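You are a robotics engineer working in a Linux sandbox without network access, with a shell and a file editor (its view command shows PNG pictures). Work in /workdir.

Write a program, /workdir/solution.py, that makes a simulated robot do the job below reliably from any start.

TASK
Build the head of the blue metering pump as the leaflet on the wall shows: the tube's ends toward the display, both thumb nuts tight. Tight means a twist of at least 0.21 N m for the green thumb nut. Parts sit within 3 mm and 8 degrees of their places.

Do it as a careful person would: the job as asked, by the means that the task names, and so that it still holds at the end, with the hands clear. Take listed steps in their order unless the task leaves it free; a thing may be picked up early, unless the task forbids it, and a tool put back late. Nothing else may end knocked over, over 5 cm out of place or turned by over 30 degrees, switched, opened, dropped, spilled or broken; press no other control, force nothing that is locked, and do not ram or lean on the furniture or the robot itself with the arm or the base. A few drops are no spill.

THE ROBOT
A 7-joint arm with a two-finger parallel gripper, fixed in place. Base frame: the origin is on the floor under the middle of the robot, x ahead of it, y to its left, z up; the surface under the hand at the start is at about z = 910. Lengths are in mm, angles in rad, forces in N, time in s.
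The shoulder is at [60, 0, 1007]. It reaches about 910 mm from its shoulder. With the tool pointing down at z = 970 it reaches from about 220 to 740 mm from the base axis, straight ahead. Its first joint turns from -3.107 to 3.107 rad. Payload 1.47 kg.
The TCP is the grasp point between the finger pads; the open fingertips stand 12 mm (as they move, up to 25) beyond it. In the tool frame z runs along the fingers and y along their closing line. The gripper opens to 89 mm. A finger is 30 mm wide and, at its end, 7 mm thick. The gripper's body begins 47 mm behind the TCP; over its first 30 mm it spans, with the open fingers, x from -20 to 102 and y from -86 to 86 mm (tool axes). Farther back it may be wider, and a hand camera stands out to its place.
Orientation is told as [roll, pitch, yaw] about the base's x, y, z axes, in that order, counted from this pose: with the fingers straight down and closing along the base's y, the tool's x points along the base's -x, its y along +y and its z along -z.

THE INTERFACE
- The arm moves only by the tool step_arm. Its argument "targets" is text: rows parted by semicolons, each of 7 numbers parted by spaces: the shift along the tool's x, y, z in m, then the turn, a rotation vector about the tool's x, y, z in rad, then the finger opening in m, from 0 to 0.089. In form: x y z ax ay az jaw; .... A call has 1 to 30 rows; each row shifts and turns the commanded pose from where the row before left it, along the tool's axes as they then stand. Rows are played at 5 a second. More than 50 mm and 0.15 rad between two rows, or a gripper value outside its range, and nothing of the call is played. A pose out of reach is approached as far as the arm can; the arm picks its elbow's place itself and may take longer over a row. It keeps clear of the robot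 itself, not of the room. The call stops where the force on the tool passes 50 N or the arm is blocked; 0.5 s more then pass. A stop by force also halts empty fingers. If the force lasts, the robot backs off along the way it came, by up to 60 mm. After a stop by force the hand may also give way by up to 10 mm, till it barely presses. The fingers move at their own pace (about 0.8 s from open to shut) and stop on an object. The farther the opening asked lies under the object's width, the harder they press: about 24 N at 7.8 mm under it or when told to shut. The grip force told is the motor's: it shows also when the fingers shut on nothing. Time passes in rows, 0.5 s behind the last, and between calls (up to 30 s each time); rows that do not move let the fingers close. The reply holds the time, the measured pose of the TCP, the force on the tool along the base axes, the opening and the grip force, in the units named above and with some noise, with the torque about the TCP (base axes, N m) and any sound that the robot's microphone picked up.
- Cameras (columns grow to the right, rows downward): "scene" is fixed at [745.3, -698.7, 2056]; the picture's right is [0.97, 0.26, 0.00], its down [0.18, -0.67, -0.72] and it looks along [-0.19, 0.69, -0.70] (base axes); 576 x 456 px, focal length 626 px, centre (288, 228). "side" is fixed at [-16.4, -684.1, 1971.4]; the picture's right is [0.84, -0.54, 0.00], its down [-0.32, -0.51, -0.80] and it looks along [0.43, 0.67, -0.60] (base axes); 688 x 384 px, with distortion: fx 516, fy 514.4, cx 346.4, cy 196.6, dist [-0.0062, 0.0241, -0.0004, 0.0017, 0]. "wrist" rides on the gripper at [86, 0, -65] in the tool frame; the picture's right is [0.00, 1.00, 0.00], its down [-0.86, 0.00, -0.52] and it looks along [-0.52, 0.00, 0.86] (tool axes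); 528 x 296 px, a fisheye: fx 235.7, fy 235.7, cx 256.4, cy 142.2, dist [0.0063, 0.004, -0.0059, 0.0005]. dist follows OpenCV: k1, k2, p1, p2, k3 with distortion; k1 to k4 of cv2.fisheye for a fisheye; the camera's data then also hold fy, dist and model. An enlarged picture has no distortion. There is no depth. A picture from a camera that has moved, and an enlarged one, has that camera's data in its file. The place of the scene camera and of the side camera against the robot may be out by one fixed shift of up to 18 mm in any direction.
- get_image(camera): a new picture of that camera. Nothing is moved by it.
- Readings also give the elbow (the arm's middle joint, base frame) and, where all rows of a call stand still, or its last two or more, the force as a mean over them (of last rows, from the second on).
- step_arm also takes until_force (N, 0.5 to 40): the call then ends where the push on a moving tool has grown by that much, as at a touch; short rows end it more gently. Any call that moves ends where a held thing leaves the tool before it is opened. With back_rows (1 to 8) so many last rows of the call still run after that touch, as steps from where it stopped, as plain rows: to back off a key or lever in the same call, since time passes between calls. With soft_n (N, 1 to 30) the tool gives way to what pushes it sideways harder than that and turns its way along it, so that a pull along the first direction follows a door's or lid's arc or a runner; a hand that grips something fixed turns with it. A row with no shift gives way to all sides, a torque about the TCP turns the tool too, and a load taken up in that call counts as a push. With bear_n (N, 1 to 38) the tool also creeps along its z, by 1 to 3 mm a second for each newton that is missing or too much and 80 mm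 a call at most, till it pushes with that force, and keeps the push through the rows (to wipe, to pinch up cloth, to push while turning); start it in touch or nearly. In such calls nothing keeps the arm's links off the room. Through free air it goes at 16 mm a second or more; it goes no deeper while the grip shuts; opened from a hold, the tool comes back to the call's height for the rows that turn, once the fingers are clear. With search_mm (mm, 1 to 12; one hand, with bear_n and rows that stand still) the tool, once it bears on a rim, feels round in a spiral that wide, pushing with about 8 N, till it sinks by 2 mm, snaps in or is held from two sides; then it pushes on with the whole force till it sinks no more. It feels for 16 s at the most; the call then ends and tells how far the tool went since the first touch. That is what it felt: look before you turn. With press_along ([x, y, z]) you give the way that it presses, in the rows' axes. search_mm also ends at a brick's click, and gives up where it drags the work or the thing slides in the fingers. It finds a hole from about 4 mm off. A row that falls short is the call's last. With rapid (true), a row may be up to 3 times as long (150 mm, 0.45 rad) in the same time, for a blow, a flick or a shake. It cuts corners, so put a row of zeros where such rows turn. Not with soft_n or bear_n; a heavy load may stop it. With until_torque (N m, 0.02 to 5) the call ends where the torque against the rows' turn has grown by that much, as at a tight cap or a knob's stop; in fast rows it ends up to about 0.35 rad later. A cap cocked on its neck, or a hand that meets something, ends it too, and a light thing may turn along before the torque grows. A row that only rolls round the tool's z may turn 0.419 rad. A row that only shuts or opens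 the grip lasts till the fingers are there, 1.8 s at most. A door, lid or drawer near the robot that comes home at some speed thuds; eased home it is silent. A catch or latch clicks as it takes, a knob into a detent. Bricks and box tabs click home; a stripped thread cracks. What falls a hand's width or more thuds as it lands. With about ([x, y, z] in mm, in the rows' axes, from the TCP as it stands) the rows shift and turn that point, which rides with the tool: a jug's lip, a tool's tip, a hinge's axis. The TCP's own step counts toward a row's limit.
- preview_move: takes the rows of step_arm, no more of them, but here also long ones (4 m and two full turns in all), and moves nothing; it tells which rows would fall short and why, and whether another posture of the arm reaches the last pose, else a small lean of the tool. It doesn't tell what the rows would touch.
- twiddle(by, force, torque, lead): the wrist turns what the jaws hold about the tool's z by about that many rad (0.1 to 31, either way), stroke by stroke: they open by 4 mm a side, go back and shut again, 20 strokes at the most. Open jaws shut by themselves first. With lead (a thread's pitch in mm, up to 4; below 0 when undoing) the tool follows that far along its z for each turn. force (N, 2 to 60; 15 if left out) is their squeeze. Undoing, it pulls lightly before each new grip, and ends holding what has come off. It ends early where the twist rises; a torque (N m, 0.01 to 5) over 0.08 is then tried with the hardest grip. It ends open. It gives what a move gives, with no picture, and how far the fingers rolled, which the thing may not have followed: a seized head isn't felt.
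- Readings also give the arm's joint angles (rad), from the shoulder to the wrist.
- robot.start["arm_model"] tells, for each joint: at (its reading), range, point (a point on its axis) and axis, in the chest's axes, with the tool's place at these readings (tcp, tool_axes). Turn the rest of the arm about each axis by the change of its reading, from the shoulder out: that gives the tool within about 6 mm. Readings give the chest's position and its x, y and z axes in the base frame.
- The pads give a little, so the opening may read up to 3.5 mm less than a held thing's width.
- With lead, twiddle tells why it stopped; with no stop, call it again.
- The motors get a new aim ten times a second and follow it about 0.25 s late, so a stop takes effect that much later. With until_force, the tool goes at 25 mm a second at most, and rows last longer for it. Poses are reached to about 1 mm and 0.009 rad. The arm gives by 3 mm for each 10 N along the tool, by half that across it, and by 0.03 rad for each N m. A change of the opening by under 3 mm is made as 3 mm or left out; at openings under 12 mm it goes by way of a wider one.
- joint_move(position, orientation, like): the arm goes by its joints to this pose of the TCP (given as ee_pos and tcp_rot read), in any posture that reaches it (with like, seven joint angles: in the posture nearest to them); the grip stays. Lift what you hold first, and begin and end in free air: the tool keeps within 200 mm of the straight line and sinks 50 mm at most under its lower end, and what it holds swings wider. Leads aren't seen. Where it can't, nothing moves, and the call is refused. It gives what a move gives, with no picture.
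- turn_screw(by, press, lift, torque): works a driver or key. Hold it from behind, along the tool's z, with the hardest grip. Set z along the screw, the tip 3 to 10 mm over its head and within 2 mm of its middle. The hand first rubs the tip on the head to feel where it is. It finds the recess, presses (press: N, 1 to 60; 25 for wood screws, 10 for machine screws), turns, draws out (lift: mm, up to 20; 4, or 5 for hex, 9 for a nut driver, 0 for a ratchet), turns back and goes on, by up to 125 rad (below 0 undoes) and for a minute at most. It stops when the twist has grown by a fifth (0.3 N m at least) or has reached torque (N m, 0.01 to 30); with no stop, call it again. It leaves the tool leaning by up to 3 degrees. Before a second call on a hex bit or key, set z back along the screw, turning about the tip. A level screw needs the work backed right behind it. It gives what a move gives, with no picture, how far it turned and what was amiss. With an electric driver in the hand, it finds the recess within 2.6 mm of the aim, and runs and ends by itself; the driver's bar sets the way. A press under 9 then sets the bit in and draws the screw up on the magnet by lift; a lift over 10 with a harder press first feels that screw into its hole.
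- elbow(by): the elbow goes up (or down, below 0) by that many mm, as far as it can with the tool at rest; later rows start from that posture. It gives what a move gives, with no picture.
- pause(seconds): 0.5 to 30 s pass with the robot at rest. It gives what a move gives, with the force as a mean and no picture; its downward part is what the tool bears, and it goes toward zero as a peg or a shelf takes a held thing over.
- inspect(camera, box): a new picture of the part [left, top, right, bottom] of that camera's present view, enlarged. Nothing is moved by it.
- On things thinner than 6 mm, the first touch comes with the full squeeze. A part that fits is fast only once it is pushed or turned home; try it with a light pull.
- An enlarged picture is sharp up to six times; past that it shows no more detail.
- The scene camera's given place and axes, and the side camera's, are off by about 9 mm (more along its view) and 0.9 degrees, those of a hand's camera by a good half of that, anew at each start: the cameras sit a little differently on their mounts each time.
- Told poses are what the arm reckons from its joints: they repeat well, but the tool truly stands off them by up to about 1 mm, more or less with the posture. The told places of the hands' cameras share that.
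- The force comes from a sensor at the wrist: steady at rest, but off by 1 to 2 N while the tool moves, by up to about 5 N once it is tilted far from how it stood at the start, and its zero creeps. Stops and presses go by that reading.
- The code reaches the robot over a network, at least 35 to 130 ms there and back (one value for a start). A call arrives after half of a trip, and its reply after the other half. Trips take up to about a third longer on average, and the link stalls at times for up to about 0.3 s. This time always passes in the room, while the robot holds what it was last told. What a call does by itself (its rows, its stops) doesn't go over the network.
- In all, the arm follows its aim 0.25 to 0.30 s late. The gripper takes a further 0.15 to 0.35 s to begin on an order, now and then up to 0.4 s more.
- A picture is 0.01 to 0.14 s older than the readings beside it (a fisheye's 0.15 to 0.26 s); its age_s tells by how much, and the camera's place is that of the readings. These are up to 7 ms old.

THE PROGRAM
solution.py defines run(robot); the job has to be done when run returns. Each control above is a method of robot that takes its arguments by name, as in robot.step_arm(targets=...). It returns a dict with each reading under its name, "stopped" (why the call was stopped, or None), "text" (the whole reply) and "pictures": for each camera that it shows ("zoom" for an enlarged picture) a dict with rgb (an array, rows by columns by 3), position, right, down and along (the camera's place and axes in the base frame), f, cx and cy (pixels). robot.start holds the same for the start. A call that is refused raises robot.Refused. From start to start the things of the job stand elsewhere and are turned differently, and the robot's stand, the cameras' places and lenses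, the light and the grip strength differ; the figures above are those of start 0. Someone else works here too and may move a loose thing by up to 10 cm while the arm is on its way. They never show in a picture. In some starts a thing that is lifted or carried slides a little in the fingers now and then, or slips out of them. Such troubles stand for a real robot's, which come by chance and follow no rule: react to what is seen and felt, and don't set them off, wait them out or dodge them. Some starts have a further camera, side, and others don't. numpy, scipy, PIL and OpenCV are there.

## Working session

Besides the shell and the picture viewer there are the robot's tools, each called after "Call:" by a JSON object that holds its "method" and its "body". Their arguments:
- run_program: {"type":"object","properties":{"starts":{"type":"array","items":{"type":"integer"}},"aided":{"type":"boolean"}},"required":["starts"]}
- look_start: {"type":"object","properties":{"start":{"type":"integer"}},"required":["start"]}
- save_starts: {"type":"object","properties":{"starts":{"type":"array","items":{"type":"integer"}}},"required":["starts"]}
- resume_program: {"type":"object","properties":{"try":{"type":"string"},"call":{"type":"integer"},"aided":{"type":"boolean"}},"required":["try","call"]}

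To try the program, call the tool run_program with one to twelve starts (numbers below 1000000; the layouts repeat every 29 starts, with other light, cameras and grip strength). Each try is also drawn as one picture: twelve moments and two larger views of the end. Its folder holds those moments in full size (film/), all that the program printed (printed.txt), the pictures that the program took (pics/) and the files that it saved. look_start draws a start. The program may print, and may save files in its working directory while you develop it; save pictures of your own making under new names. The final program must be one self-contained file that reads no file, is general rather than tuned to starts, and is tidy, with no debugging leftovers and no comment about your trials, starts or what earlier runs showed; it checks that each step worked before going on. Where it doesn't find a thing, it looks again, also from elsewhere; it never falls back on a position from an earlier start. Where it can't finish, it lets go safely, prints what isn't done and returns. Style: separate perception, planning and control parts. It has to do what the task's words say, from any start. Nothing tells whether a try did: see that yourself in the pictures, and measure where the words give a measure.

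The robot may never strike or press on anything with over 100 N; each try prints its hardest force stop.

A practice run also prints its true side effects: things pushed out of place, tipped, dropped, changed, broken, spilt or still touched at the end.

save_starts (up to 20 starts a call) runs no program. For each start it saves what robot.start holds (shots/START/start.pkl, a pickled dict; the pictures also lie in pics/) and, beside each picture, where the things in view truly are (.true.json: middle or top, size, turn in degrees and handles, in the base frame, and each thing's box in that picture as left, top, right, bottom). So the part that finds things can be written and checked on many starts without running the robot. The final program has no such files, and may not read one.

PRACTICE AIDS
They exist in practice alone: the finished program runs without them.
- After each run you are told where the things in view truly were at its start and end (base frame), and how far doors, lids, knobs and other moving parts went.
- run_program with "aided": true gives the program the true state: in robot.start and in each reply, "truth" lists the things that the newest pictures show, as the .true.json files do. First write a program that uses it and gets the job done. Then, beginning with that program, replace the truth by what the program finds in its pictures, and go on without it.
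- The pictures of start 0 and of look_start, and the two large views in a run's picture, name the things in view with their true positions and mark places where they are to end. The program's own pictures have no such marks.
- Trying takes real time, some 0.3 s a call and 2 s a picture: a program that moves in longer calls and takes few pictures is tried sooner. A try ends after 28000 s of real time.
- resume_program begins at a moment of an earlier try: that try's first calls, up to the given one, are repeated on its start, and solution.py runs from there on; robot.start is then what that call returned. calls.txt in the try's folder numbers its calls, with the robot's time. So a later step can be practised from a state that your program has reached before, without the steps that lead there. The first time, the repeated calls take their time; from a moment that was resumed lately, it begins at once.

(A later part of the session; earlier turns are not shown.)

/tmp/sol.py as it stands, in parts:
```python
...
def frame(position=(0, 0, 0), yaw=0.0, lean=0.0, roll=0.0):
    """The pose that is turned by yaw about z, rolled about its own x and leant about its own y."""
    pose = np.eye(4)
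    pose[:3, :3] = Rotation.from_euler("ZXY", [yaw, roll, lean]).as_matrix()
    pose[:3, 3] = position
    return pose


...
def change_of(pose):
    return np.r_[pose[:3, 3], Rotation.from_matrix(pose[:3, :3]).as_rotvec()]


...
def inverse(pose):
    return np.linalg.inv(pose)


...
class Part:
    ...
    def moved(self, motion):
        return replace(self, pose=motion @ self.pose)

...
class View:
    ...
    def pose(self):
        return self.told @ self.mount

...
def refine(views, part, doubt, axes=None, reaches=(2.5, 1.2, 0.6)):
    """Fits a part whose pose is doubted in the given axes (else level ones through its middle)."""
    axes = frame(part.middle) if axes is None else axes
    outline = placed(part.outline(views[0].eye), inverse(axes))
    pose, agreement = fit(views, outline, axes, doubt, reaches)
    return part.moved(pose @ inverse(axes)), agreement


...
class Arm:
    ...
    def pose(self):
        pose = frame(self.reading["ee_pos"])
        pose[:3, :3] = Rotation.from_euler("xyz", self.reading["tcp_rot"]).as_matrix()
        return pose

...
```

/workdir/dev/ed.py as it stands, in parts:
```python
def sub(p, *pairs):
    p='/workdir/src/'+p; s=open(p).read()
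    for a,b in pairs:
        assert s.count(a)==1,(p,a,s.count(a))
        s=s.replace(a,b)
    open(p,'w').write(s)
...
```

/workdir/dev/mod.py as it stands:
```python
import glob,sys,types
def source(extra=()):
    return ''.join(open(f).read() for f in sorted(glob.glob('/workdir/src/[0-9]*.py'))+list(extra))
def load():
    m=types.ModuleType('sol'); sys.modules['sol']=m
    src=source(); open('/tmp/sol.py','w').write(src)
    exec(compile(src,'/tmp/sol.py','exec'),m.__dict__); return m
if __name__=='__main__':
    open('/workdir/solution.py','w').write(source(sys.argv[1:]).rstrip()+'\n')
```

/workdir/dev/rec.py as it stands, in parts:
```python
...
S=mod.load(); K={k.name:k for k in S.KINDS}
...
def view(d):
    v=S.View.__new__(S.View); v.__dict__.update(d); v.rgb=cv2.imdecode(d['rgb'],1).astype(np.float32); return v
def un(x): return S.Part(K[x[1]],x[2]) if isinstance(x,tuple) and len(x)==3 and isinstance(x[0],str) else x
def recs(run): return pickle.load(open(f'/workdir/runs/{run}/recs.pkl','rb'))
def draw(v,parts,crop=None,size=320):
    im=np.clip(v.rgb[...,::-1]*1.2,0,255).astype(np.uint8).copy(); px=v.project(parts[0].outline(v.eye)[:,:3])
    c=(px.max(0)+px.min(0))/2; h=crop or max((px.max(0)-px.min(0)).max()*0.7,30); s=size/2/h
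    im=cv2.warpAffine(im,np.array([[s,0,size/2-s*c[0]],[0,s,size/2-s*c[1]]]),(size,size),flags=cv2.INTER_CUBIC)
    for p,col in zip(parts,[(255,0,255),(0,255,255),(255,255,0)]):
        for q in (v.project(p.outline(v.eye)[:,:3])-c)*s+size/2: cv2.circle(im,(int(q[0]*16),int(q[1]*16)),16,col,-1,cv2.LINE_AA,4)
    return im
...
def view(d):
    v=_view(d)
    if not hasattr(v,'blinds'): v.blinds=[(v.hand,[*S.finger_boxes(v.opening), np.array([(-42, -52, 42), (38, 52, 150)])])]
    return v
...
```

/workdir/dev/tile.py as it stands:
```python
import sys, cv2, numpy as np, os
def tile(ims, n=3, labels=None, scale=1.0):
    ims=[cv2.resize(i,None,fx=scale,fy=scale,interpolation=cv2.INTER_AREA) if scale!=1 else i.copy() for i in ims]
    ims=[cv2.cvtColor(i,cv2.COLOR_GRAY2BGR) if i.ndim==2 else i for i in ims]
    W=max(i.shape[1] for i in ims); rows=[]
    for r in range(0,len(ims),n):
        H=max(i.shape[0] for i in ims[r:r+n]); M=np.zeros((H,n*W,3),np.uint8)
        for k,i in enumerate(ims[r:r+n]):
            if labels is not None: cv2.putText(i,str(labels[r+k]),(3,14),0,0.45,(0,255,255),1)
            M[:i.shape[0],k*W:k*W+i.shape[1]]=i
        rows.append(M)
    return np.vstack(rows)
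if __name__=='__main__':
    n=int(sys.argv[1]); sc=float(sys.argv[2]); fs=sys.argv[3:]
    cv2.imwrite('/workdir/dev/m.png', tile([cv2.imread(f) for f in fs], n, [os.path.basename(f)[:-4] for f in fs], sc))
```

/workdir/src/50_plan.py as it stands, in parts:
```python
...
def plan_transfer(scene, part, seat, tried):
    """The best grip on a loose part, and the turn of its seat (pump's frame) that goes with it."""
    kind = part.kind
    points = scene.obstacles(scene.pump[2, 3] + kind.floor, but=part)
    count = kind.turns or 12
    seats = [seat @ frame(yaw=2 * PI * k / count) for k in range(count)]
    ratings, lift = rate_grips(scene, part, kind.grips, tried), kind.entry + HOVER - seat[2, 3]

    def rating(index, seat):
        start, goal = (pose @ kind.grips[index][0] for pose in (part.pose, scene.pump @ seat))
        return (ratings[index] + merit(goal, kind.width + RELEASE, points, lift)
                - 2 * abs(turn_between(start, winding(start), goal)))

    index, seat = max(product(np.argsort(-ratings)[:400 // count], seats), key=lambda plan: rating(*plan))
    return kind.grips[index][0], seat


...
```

```bash
cd /workdir; cut -c1-230 runs/043_start15/log.txt; echo; cut -c1-230 runs/044_start18/log.txt; ls runs/043_start15/pics | tail -60 | tr '\n' ' '
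```

```text
#248 t=435.1 survey  at [272.2 491.9 1210.3 y-45 l3]
  #284 calibrate: mount=[ 2.36 -5.8   7.26  0.12  0.59  0.03]
  #284 map_bench: pump [349.8 520.1 977.7 y45 l0] cov[389.5 663.0 930.8 y-44 l-0]; thu[412.2 292.6 917.7 y-0 l0]; thu[412.9 390.7 917.6 y-0 l-0]
#284 t=471.2 install cover at [328.1 495.7 1130.2 y-10 l0]
  #285 plan_transfer: hand=[357.8 689.9 943.0 y-44 l17] roll=0.20 wind=1.21 head=51 room=2.3 seat=[318.6 547.6 1022.9 y-45 l17]
  #287 identify: cover off=[ 0.37 -0.38] at [389.85 662.66 930.43] tilt=0 agree=1.00
  #290 refine: cover off=[ 0.15 -0.08 -0.07] agree=1.00
#291 t=496.0 insert cover at [358.9 689.2 942.8 y-44 l17]
  #293 fit: plate change=[ 0.24 -0.18  0.12] -0.02 n=46 agree=1.00
  #294 find_in_hand: cover change=[ 0.69 -1.37 -0.16] [ 0.01  0.2  -0.59] agree=0.53
  #301 refine: cover off=[-0.28 -0.04  0.06] agree=0.16
cover: it is not seen at its seat
#301 t=512.5 let_go  at [319.3 548.0 1066.1 y-44 l17]
#302 t=514.6 survey  at [319.4 547.7 1210.1 y-44 l17]
  #337 calibrate: mount=[ 2.36 -6.05  7.1   0.09  0.58  0.03]
  #337 map_bench: pump [349.7 520.1 977.6 y45 l-0] thu[412.2 292.7 917.5 y0 l-0]; thu[412.7 390.9 917.6 y-0 l-0]
#337 t=550.5 install cover at [337.6 497.6 1122.2 y-10 l0]
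  #337 find_askew: [ 350.02  520.49 1020.46] tilt=12
  #338 plan_transfer: hand=[347.0 521.5 1036.1 y-43 l-11] roll=0.08 wind=1.32 head=117 room=8.4 seat=[349.7 520.1 1026.6 y-45 l-0]
  #340 refine_freely: cover at [ 349.13  520.95 1022.46] tilt=12 agree=0.85
  #340 plan_transfer: hand=[349.2 521.1 1038.5 y-44 l-3] roll=-0.01 wind=1.30 head=87 room=10.3 seat=[352.0 517.8 1026.3 y-45 l9]
  #342 refine_freely: cover at [ 349.25  520.82 1022.21] tilt=13 agree=0.81
  #345 refine: cover off=[ 0.23  0.18 -0.01] agree=0.81
#346 t=594.3 insert cover at [349.2 520.7 1038.5 y-44 l-4]
  #348 fit: plate change=[-0.63 -0.43  0.01] 0.20 n=61 agree=0.85
  #349 find_in_hand: cover change=[0.23 0.16 0.33] [-0.02  0.72  0.1 ] agree=0.89
  #356 refine: cover off=[-0.21  0.2   0.03] agree=0.59
#356 t=606.5 install thumb nut at [350.9 518.0 1068.4 y-45 l8]
  #357 plan_transfer: hand=[412.7 390.9 938.8 y135 l-0] roll=-0.00 wind=-1.62 head=279 room=15.0 seat=[386.8 482.5 1042.8 y150 l-0]
  #360 identify: thumb nut off=[ 0.27 -0.63] at [412.96 390.24 917.61] tilt=0 agree=0.94
  #363 refine: thumb nut off=[0.08 0.51 0.04] agree=0.08
thumb nut: it is not between the fingers
#363 t=623.1 let_go  at [413.6 390.9 938.5 y135 l-0]
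#364 t=625.8 survey  at [414.1 390.4 1210.7 y135 l-0]
  #399 calibrate: mount=[ 2.29 -5.86  6.82  0.1   0.61 -0.02]
  #399 map_bench: pump [349.7 520.1 977.5 y45 l-0] thu[412.3 292.5 917.5 y0 l0]; thu[346.7 370.7 917.5 y0 l-0]
#399 t=663.2 install thumb nut at [337.1 499.1 1122.9 y-10 l-0]
  #400 plan_transfer: hand=[344.0 368.1 939.4 y-135 l9] roll=0.00 wind=-0.13 head=371 room=15.0 seat=[385.5 479.5 1043.5 y-120 l9]
  #402 identify: thumb nut off=[-0.03 -0.37] at [346.66 370.35 917.55] tilt=0 agree=0.90
  #405 refine: thumb nut off=[ 0.41 -0.03  0.1 ] agree=0.84
#406 t=692.0 insert thumb nut at [344.2 367.3 939.1 y-135 l9]
  #408 fit: plate change=[-0.04  0.01  0.19] 0.05 n=50 agree=1.00
  #409 find_in_hand: thumb nut change=[-0.09 -0.38 -0.05] [-0.01 -0.08  0.  ] agree=0.79
  #413 t=704.5 step until_force=5 STOP=stopped in row 12: the force on the tool changed by as much as was ask  [385.4, 479.1, 1049.1] w=27.4 F=[0.0, 0.4, 1.1]
  #416 refine: thumb nut off=[ 0.16  0.27 -0.1 ] agree=0.94
#416 t=707.1 tighten thumb nut at [385.6 478.9 1079.0 y-120 l9]
  #420 t=777.4 twid  STOP=None  [387.2, 481.8, 1048.2] w=41.0 F=[-0.1, -0.2, 0.8] fingers rolled: 18.85
  #421 t=839.5 twid  STOP=None  [387.3, 482.3, 1046.7] w=41.0 F=[-0.3, 0.0, 0.4] fingers rolled: 15.882
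  #422 t=872.9 twid  STOP=the twist at the wrist rose to the torque asked for  [387.5, 482.2, 1046.4] w=41.0 F=[0.1, -0.1, 0.4] fingers rolled: 3.002
  #424 refine: thumb nut off=[-0.08 -0.09  0.04] agree=0.88
#424 t=874.1 install thumb nut at [387.9 482.6 1076.4 y-142 l0]
  #426 t=876.6 elbo  STOP=None  [388.1, 482.3, 1075.9] w=41.0 F=[-0.1, -0.1, 0.6]
  #426 plan_transfer: hand=[412.3 292.5 938.7 y-135 l-0] roll=-0.00 wind=0.09 head=338 room=15.0 seat=[312.0 557.4 1042.9 y-120 l0]
  #428 identify: thumb nut off=[-0.23 -0.46] at [412.05 291.99 917.55] tilt=0 agree=0.89
  #431 refine: thumb nut off=[ 0.05 -0.08  0.11] agree=0.92
#432 t=889.6 insert thumb nut at [411.7 292.0 938.7 y-135 l-0]
  #434 fit: plate change=[ 0.38 -0.1   0.04] -0.07 n=69 agree=1.00
  #435 find_in_hand: thumb nut change=[-0.38 -0.03 -0.06] [-0.01 -0.18  0.  ] agree=0.95
  #442 refine: thumb nut off=[-0.13  0.64 -0.14] agree=0.94
#442 t=906.1 tighten thumb nut at [311.9 556.7 1078.5 y-120 l0]
  #446 t=976.6 twid  STOP=None  [312.5, 557.3, 1047.6] w=41.0 F=[-0.2, 0.3, 0.7] fingers rolled: 18.85
  #447 t=1038.3 twid  STOP=None  [311.7, 556.4, 1045.2] w=41.0 F=[-0.3, 0.0, 0.5] fingers rolled: 15.708
  #448 t=1072.2 twid  STOP=the twist at the wrist rose to the torque asked for  [311.8, 556.6, 1044.8] w=41.0 F=[-0.5, -0.3, 0.5] fingers rolled: 3.176
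  #450 refine: thumb nut off=[-0.55  0.22  0.09] agree=0.83
#450 t=1073.5 let_go  at [311.7 556.9 1074.4 y-138 l1]
The pump head is built.

#124 t=189.5 survey  at [377.1 429.7 1209.2 y150 l9]
  #160 calibrate: mount=[-2.48 -2.06 -2.16  0.11  0.5  -0.36]
  #160 map_bench: pump [421.3 520.2 977.2 y45 l0] cov[351.6 705.5 930.1 y-55 l-0]; cas[176.8 631.0 924.2 y179 l-0]; thu[460.6 300.6 917.1 y-0 l0]; thu[520.7 445.8 917.1 y0 l0]
#160 t=224.3 install cassette at [402.2 493.3 1120.8 y-15 l0]
  #161 plan_transfer: hand=[238.7 635.0 946.4 y179 l9] roll=-0.00 wind=-1.31 head=104 room=5.4 seat=[374.1 560.4 1014.4 y-45 l9]
  #161 plan_route: top=1121 room=5.2
  #164 identify: cassette off=[-0.52 -0.88] at [176.31 630.14 924.22] tilt=0 agree=1.00
  #167 refine: cassette off=[ 0.28  0.19 -0.13] agree=0.91
#168 t=253.6 insert cassette at [238.1 634.0 946.2 y179 l9]
  #168 plan_route: top=1082 room=6.4
  #171 fit: plate change=[ 0.11  0.5  -0.07] 0.20 n=52 agree=1.00
  #172 find_in_hand: cassette change=[-0.59  0.16 -0.25] [ 0.01  0.14 -0.04] agree=0.64
  #176 t=270.0 step until_force=5 STOP=stopped in row 16: the force on the tool changed by as much as was ask  [374.3, 560.5, 1044.1] w=34.0 F=[0.1, -0.7, -0.2]
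  #177 t=276.1 step bear_n=6 search_mm=3 STOP=stopped in row 2: it sank and bears again, or is held from two sides  [374.0, 560.2, 1014.1] w=34.0 F=[1.1, -1.0, 0.7]
  #178 t=277.5 step soft_n=1.5 STOP=None  [374.0, 560.2, 1014.1] w=34.0 F=[0.6, -0.5, -0.1]
  #182 refine: cassette off=[-0.86 -0.19 -0.27] agree=0.89
#182 t=281.3 install cover at [371.6 555.6 1086.5 y-45 l8]
  #183 plan_transfer: hand=[360.1 688.8 942.3 y-55 l17] roll=0.20 wind=1.02 head=80 room=15.0 seat=[432.7 505.9 1022.3 y-45 l17]
  #185 identify: cover off=[0.78 0.45] at [352.4  705.9  929.84] tilt=0 agree=0.99
  #188 refine: cover off=[-0.22  0.12 -0.46] agree=0.99
#189 t=292.7 insert cover at [361.3 689.7 943.2 y-55 l17]
  #191 fit: plate change=[ 0.08 -0.25 -0.  ] -0.22 n=31 agree=1.00
  #192 find_in_hand: cover change=[-0.18  0.02  0.23] [-0.03  0.17  0.25] agree=0.92
  #199 refine: cover off=[-0.38  0.11  0.28] agree=0.76
#199 t=308.6 install thumb nut at [432.1 504.8 1065.5 y-46 l17]
  #200 plan_transfer: hand=[521.7 442.2 939.1 y-75 l9] roll=-0.00 wind=1.07 head=166 room=5.6 seat=[458.9 479.1 1043.0 y-90 l9]
  #202 identify: thumb nut off=[ 0.15 -0.03] at [520.84 445.8  917.12] tilt=0 agree=0.94
  #205 refine: thumb nut off=[-0.24  0.39 -0.12] agree=0.79
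#206 t=321.3 insert thumb nut at [521.7 442.4 939.0 y-75 l9]
  #208 fit: plate change=[ 0.33 -0.12  0.11] 0.12 n=74 agree=1.00
  #209 find_in_hand: thumb nut change=[ 0.   -0.3  -0.07] [-0.01 -0.03  0.  ] agree=0.82
  #216 refine: thumb nut off=[-0.12  0.54 -0.16] agree=0.92
#216 t=337.2 tighten thumb nut at [459.2 478.9 1079.2 y-90 l9]
  #220 t=409.0 twid  STOP=None  [458.3, 482.3, 1045.6] w=41.2 F=[0.2, -0.3, -0.4] fingers rolled: 18.5
  #221 t=471.5 twid  STOP=None  [458.8, 482.2, 1044.2] w=41.2 F=[0.3, -0.4, -0.2] fingers rolled: 15.708
  #222 t=506.2 twid  STOP=the twist at the wrist rose to the torque asked for  [458.9, 481.7, 1043.9] w=41.2 F=[0.5, -0.2, -0.3] fingers rolled: 3.595
  #224 refine: thumb nut off=[-0.21  0.09 -0.06] agree=0.86
#224 t=507.4 install thumb nut at [459.1 482.2 1074.1 y-89 l0]
  #225 plan_transfer: hand=[458.0 297.9 939.1 y-135 l9] roll=-0.00 wind=0.14 head=349 room=15.0 seat=[382.4 554.5 1043.2 y-120 l9]
  #227 identify: thumb nut off=[ 0.3  -0.01] at [460.92 300.55 917.18] tilt=0 agree=0.89
  #230 refine: thumb nut off=[0.31 0.05 0.04] agree=0.77
#231 t=520.3 insert thumb nut at [458.1 298.0 938.9 y-135 l8]
  #233 fit: plate change=[-0.   -0.21 -0.19] -0.16 n=64 agree=1.00
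  #234 find_in_hand: thumb nut change=[ 0.09 -0.13 -0.04] [ 0.01 -0.06  0.01] agree=0.79
  #238 t=533.5 step until_force=5 STOP=stopped in row 10: the force on the tool changed by as much as was ask  [382.4, 554.5, 1058.5] w=27.2 F=[0.6, -0.8, -0.2]
  #239 t=538.8 step bear_n=6 search_mm=3 STOP=stopped in row 2: it sank and bears again, or is held from two sides  [382.5, 554.1, 1048.3] w=27.2 F=[0.5, -1.0, -0.2]
  #240 t=540.1 step soft_n=1.5 STOP=None  [382.5, 554.1, 1048.3] w=27.2 F=[0.4, -1.0, -0.1]
  #244 refine: thumb nut off=[-0.18  0.59 -0.16] agree=0.90
#244 t=543.9 tighten thumb nut at [382.6 554.2 1078.2 y-120 l8]
  #248 t=613.6 twid  STOP=None  [383.8, 556.6, 1045.3] w=41.2 F=[0.4, -0.3, -0.2] fingers rolled: 18.5
  #249 t=677.1 twid  STOP=None  [383.8, 557.6, 1043.8] w=41.2 F=[0.6, -0.3, 0.0] fingers rolled: 15.708
  #250 t=711.5 twid  STOP=the twist at the wrist rose to the torque asked for  [384.1, 557.4, 1043.6] w=41.2 F=[0.4, -0.2, 0.0] fingers rolled: 3.578
  #252 refine: thumb nut off=[-0.36  0.28 -0.14] agree=0.82
#252 t=712.7 let_go  at [378.9 548.4 1073.2 y-76 l1]
The pump head is built.
415_zoom.json 415_zoom.png 417_wrist.json 417_wrist.png 418_zoom.json 418_zoom.png 420_wrist.json 420_wrist.png 421_zoom.json 421_zoom.png 423_wrist.json 423_wrist.png 424_zoom.json 424_zoom.png 426_wrist.json 426_wrist.png 427_zoom.json 427_zoom.png 429_wrist.json 429_wrist.png 430_zoom.json 430_zoom.png 432_wrist.json 432_wrist.png 433_zoom.json 433_zoom.png 436_wrist.json 436_wrist.png 437_zoom.json 437_zoom.png 439_zoom.json 439_zoom.png 441_zoom.json 441_zoom.png 443_zoom.json 443_zoom.png 447_zoom.json 447_zoom.png 450_zoom.json 450_zoom.png 453_zoom.json 453_zoom.png 454_zoom.json 454_zoom.png 461_zoom.json 461_zoom.png 471_zoom.json 471_zoom.png 475_zoom.json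 475_zoom.png 479_zoom.json 479_zoom.png 482_zoom.json 482_zoom.png 483_zoom.json 483_zoom.png 490_zoom.json 490_zoom.png 500_zoom.json 500_zoom.png 
```

```bash
cd /workdir/dev; cat rec.py; cat vis.py | head -60; cat t28.py
```

```text
import mod,pickle,numpy as np,cv2,glob,sys,time
from tile import tile
S=mod.load(); K={k.name:k for k in S.KINDS}
np.set_printoptions(precision=2,suppress=True,linewidth=200)
def view(d):
    v=S.View.__new__(S.View); v.__dict__.update(d); v.rgb=cv2.imdecode(d['rgb'],1).astype(np.float32); return v
def un(x): return S.Part(K[x[1]],x[2]) if isinstance(x,tuple) and len(x)==3 and isinstance(x[0],str) else x
def recs(run): return pickle.load(open(f'/workdir/runs/{run}/recs.pkl','rb'))
def draw(v,parts,crop=None,size=320):
    im=np.clip(v.rgb[...,::-1]*1.2,0,255).astype(np.uint8).copy(); px=v.project(parts[0].outline(v.eye)[:,:3])
    c=(px.max(0)+px.min(0))/2; h=crop or max((px.max(0)-px.min(0)).max()*0.7,30); s=size/2/h
    im=cv2.warpAffine(im,np.array([[s,0,size/2-s*c[0]],[0,s,size/2-s*c[1]]]),(size,size),flags=cv2.INTER_CUBIC)
    for p,col in zip(parts,[(255,0,255),(0,255,255),(255,255,0)]):
        for q in (v.project(p.outline(v.eye)[:,:3])-c)*s+size/2: cv2.circle(im,(int(q[0]*16),int(q[1]*16)),16,col,-1,cv2.LINE_AA,4)
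    return im
_view=view
def view(d):
    v=_view(d)
    if not hasattr(v,'blinds'): v.blinds=[(v.hand,[*S.finger_boxes(v.opening), np.array([(-42, -52, 42), (38, 52, 150)])])]
    return v
def P(T): return f"[{T[0,3]:.1f} {T[1,3]:.1f} {T[2,3]:.1f} y{np.degrees(S.yaw_of(T)):.0f} l{np.degrees(S.slant_of(T)[0]):.0f}]"
import numpy as np, cv2, json, glob, os
from scipy.spatial.transform import Rotation as Rot
from scipy.optimize import least_squares
from scipy import ndimage
np.set_printoptions(precision=3, suppress=True, linewidth=200)
def loadpic(f):
    f=f[:-4] if f.endswith('.png') else f
    d={k:(np.array(v) if isinstance(v,list) else v) for k,v in json.load(open(f+'.json')).items()}
    d['rgb']=cv2.imread(f+'.png')[...,::-1].copy(); return d
HALF=0.5
class V:
    def __init__(s,pic):
        s.rgb=pic['rgb']; A=np.array([pic['right'],pic['down'],pic['along']],float).T
        u,_,vt=np.linalg.svd(A); s.A=u@vt; s.c=np.array(pic['position'],float)
        s.f=pic['f']; s.pp=np.array([pic['cx'],pic['cy']])-HALF; s.k=pic['dist'] if pic.get('model')=='fisheye' else None
    def pose(s,m): return s.c+s.A@m[:3], s.A@Rot.from_rotvec(m[3:6]).as_matrix()
    def project(s,P,m):
        c,A=s.pose(m); q=(np.atleast_2d(P)-c)@A
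        if s.k is None: return s.pp+s.f*q[:,:2]/q[:,2:]
        r=np.maximum(np.hypot(q[:,0],q[:,1]),1e-9); t=np.arctan2(r,q[:,2]); t2=t*t
        td=t*(1+t2*(s.k[0]+t2*(s.k[1]+t2*(s.k[2]+t2*s.k[3]))))
        return s.pp+s.f*q[:,:2]*(td/r)[:,None]
    def plane(s,uv,z,m):
        c,A=s.pose(m); d=np.c_[(np.atleast_2d(uv)-s.pp)/s.f,np.ones(len(np.atleast_2d(uv)))]@A.T
        return c+d*((z-c[2])/d[:,2])[:,None]
    def ortho(s,centre,z,half,res,m,yaw=0.):
        n=int(2*half/res); g=(np.arange(n)+0.5)*res-half
        a,b=np.meshgrid(g,-g); cs,sn=np.cos(yaw),np.sin(yaw)
        P=np.c_[centre[0]+cs*a.ravel()-sn*b.ravel(),centre[1]+sn*a.ravel()+cs*b.ravel(),np.full(n*n,z)]
        uv=s.project(P,m).astype(np.float32).reshape(n,n,2)
        return cv2.remap(s.rgb,uv[...,0],uv[...,1],cv2.INTER_CUBIC)
def seg(a,b,n,trim=0.08):
    a,b=np.array(a,float),np.array(b,float); t=np.linspace(trim,1-trim,n)[:,None]
    return np.c_[a+(b-a)*t,np.tile((b-a)/np.linalg.norm(b-a),(n,1))]
def arc(c,r,n,a0=0,a1=2*np.pi):
    t=a0+(a1-a0)*(np.arange(n)+.5)/n; sg=np.sign(a1-a0)
    return np.c_[c[0]+r*np.cos(t),c[1]+r*np.sin(t),np.full(n,c[2]),-sg*np.sin(t),sg*np.cos(t),np.zeros(n)]
def poly(pts,z,n): return np.vstack([seg([*pts[i],z],[*pts[(i+1)%len(pts)],z],n) for i in range(len(pts))])
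def rect(a,b,z,n,c=(0,0)): return poly([(c[0]-a,c[1]-b),(c[0]+a,c[1]-b),(c[0]+a,c[1]+b),(c[0]-a,c[1]+b)],z,n)
def place(E,x,y,z,yaw):
    R=Rot.from_euler('z',yaw).as_matrix(); return np.c_[E[:,:3]@R.T+[x,y,z],E[:,3:]@R.T]
def edges(v,img,E,m,reach,sign=1):
    uv=v.project(E[:,:3],m); t=v.project(E[:,:3]+0.1*E[:,3:],m)-uv; t/=np.linalg.norm(t,axis=1)[:,None]
    n=np.c_[-t[:,1],t[:,0]]
    s=np.arange(-reach-2,reach+2.01,0.5)
    prof=0
    for o in (-1,0,1):
        q=uv[:,None]+n[:,None]*s[None,:,None]+o*t[:,None]
        prof=prof+ndimage.map_coordinates(img,[q[...,1],q[...,0]],order=1,cval=np.nan)/3
    g=-ndimage.gaussian_filter1d(prof,1.6,axis=1,order=1)[:,3:-3]*2; s=s[3:-3]
    g=np.nan_to_num(np.abs(g) if sign==0 else g*sign)
    i=np.clip(np.argmax(g,1),1,len(s)-2); r=np.arange(len(i)); a,b,c=g[r,i-1],g[r,i],g[r,i+1]
    off=s[i]+0.5*np.clip(0.5*(a-c)/np.minimum(a-2*b+c,-1e-9),-1,1)
    return uv+n*off[:,None],n,b
from rec import *
for run in sys.argv[1:]:
    out=[]
    for r in recs(run):
        if r[1]=='find_in_hand':
            v=view(r[2]); held=un(r[3][0]); f,a=S.find_in_hand(v,held); t=np.degrees(S.change_of(f.pose@S.inverse(held.pose))[4]); d=f.middle-held.middle
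            if abs(t)>0.8 or abs(d[2])>0.7 or a<0.65: out.append(f"{r[0]} {held.kind.name[:3]} {a:.2f} t{t:.1f} {d}")
    print(run,' | '.join(out),flush=True)
```

```bash
cd /workdir/dev; cat > t32.py <<'E'
from rec import *
ims=[]
for run in ['043_start15','044_start18']:
    for r in recs(run):
        if r[1]=='find_in_hand' and un(r[3][0]).kind.name=='cover':
            v=view(r[2]); held=un(r[3][0]); part=held.moved(v.hand)
            pads=v.hand@S.frame((0,0,-18))
            f,a=S.refine([v],part,(1.5,1,1.5,0.1,0.05,0.01),pads,reaches=(6,4,2.5,1.2,0.6))
            print(run,r[0],a,S.change_of(S.inverse(pads)@f.pose@S.inverse(part.pose)@pads)*[1,1,1,57.3,57.3,57.3],'tilt',np.degrees(f.tilt), f.middle-part.middle)
            ims.append(draw(v,[part,f],size=520))
cv2.imwrite('/tmp/a.png',np.hstack(ims))
E
python3 t32.py
```

```text
043_start15 294 0.7195121951219512 [-0.58 -0.8  -0.9   0.63  1.6  -0.12] tilt 1.7266655355130633 [-0.98  0.02 -2.16]
043_start15 349 0.9291338582677166 [ 0.06  0.17  0.62 -0.09  1.    0.11] tilt 1.1120065180361154 [ 0.25 -0.01  0.62]
044_start18 192 0.8888888888888888 [-0.21  0.09  0.5  -0.91  0.32 -0.01] tilt 0.7444932679653224 [-0.05 -0.01  0.62]
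```

View /tmp/a.png

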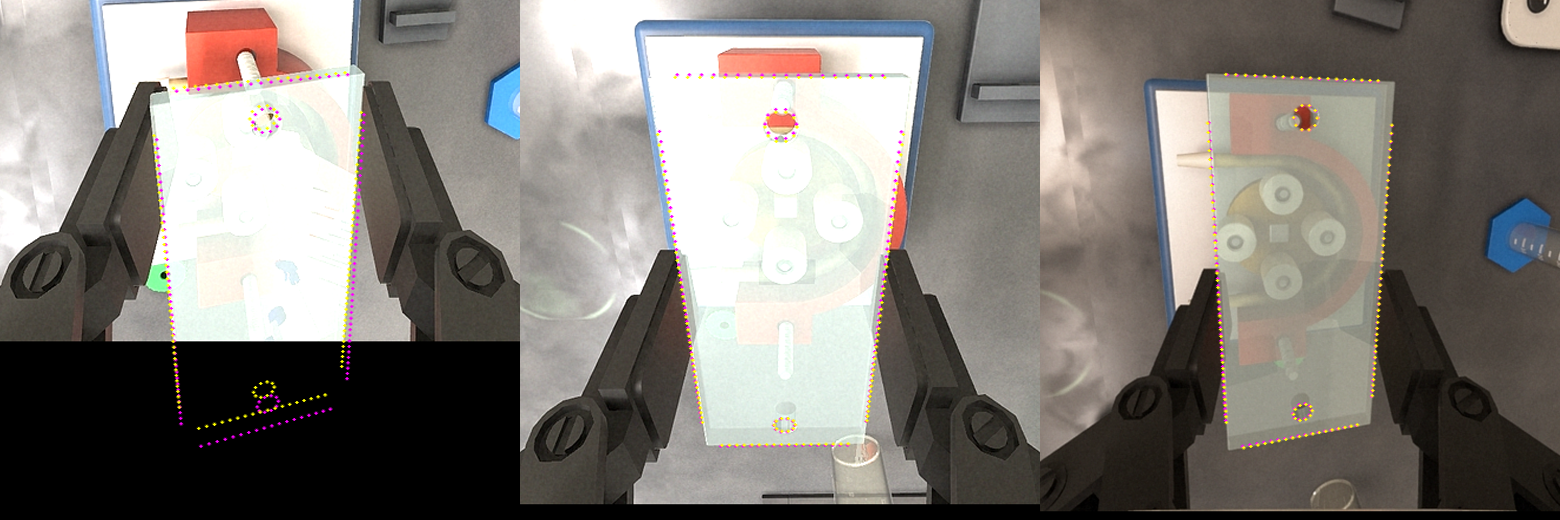

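```bash
cd /workdir; awk 'length>100{print FILENAME": "FNR": "length}' src/*.py; python3 - <<'E'
import re,glob,collections
src=''.join(open(f).read() for f in sorted(glob.glob('/workdir/src/[0-9]*.py')))
import ast
t=ast.parse(src)
names=collections.Counter(re.findall(r'[A-Za-z_][A-Za-z_0-9]*',src))
for n in ast.walk(t):
    if isinstance(n,(ast.FunctionDef,ast.ClassDef)) and names[n.name]<2: print('unused',n.name)
    if isinstance(n,ast.Name) and isinstance(n.ctx,ast.Store) and names[n.id]<2: print('unused var',n.id)
E
python3 -m pyflakes --version 2>/dev/null; cat dev/mc.py
```

```text
src/50_plan.py: 105: 106
unused __post_init__
"""python3 mc.py kinds layout:stand ...  offline planning of whole jobs"""
from rec import *
L=pickle.load(open('/tmp/layouts.pkl','rb'))
def build(k,pump):
    p0,loose,cl,w=L[k]; M=pump@S.inverse(p0); w=w.astype(float); w=w[S.apply(S.inverse(p0),w)[:,0]>-240]
    parts=[S.Part(K[n],M@T,pump[2,3]-68) for _,n,T in loose]
    return S.Scene(pump,[],parts,[],S.apply(M,cl.astype(float)),S.apply(M,w))
def job(sc,only=None,verbose=False):
    aim=S.calibration_stations(sc.pump[:3,3])[-1]; out=[]
    for step in S.STEPS:
        kind=step.kind; seat=step.moved(sc.fitted[0].pose) if kind is S.ROLLER else step
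        part=min([p for p in sc.loose if p.kind is kind],key=lambda p:S.gap(p.pose,sc.pump))
        if only and kind.name[:3] not in only:
            sc.loose.remove(part); sc.fitted.append(seat); aim=S.facing_out(sc.pump[:3,3]+(0,0,105)-20*S.outward(sc.pump[:3,3]),0); continue
        grip,goal=S.plan_transfer(sc,part,seat.pose,[]); hand=part.pose@grip
        room=S.clearance(hand,S.hand_boxes(kind.width+12),sc.obstacles(part.level,part))
        hover=S.backed_off(hand,min(kind.height+30,S.headroom(hand)-3))
        _,r1=S.plan_route(sc,aim,S.winding(aim),hover,kind.width+12,None)
        sc.loose.remove(part); held=S.Part(kind,S.inverse(grip)); seated=sc.pump@goal@grip
        top=S.raised(seated,kind.entry-goal[2,3]+14)
        route,r2=S.plan_route(sc,hand,S.winding(hand),top,kind.width,held)
        r3=S.clearance(seated,S.hand_boxes(kind.width+8),sc.obstacles(sc.pump[2,3]+kind.floor))
        aim=S.climb(seated,seated[2,3]-goal[2,3]+72)[-1]; sc.fitted.append(S.Part(kind,goal))
        bad=room<1 or r1<1 or r2<1 or r3<0 or S.headroom(hand)<15 or S.headroom(top)<-3
        l,ro=S.slant_of(hand)
        if bad or verbose or abs(ro)>0.01: out.append(f"{'BAD ' if bad else ''}{kind.name[:3]} r{np.linalg.norm(part.middle[:2]-S.SHOULDER[:2]):.0f} x{grip[0,3]:.0f} l{l:.2f} ro{ro:.1f} w{S.winding(hand):.1f} room{room:.0f} head{S.headroom(hand):.0f} to{r1:.0f} carry{r2:.0f} seat{r3:.0f} top{S.headroom(top):.0f}")
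    return out
if __name__=='__main__':
    only=sys.argv[1].split(',') if sys.argv[1]!='all' else None
    for a in sys.argv[2:]:
        k,s=map(int,a.split(':')); t=time.time()
        print(a,' | '.join(job(build(k,L[s][0]),only,k==s)),f'{time.time()-t:.0f}s',flush=True)
```

```bash
cd /workdir/dev; cat > /tmp/p.py <<'E'
from ed import *
sub('50_plan.py','''    index, seat = max(product(np.argsort(-ratings)[:400 // count], seats), key=lambda plan: rating(*plan))
''','''    likely = np.argsort(-ratings)[:400 // count]
    index, seat = max(product(likely, seats), key=lambda plan: rating(*plan))
''')
E
cat ed.py; PYTHONPATH=. python3 /tmp/p.py; cd ..; python3 dev/mod.py dev/log.py; python3 -c "import ast;ast.parse(open('solution.py').read())"; cp -r src /tmp/src_v5
```

```text
def sub(p, *pairs):
    p='/workdir/src/'+p; s=open(p).read()
    for a,b in pairs:
        assert s.count(a)==1,(p,a,s.count(a))
        s=s.replace(a,b)
    open(p,'w').write(s)
def between(p,a,b,new):
    p='/workdir/src/'+p; s=open(p).read()
    i=s.index(a); j=s.index(b,i) if b else len(s)
    open(p,'w').write(s[:i]+new+s[j:])Traceback (most recent call last):
  File "/tmp/p.py", line 2, in <module>
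    sub('50_plan.py','''    index, seat = max(product(np.argsort(-ratings)[:400 // count], seats), key=lambda plan: rating(*plan))
    ~~~^^^^^^^^^^^^^^^^^^^^^^^^^^^^^^^^^^^^^^^^^^^^^^^^^^^^^^^^^^^^^^^^^^^^^^^^^^^^^^^^^^^^^^^^^^^^^^^^^^^^^^^^^^^^^^^^^^^^^^^^^^^
    ''','''    likely = np.argsort(-ratings)[:400 // count]
    ^^^^^^^^^^^^^^^^^^^^^^^^^^^^^^^^^^^^^^^^^^^^^^^^^^^^^^^
        index, seat = max(product(likely, seats), key=lambda plan: rating(*plan))
        ^^^^^^^^^^^^^^^^^^^^^^^^^^^^^^^^^^^^^^^^^^^^^^^^^^^^^^^^^^^^^^^^^^^^^^^^^
    ''')
    ^^^^
  File "/workdir/dev/ed.py", line 3, in sub
    for a,b in pairs:
        ^^^
ValueError: too many values to unpack (expected 2)
```

```bash
cd /workdir/dev; cat > /tmp/p.py <<'E'
from ed import *
sub('50_plan.py',('''    index, seat = max(product(np.argsort(-ratings)[:400 // count], seats), key=lambda plan: rating(*plan))
''','''    likely = np.argsort(-ratings)[:400 // count]
    index, seat = max(product(likely, seats), key=lambda plan: rating(*plan))
'''))
E
PYTHONPATH=. python3 /tmp/p.py; cd ..; python3 dev/mod.py dev/log.py; python3 -c "import ast;ast.parse(open('solution.py').read())"; rm -rf /tmp/src_v5; cp -r src /tmp/src_v5; grep -n likely src/50_plan.py
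```

```text
105:    likely = np.argsort(-ratings)[:400 // count]
106:    index, seat = max(product(likely, seats), key=lambda plan: rating(*plan))
```

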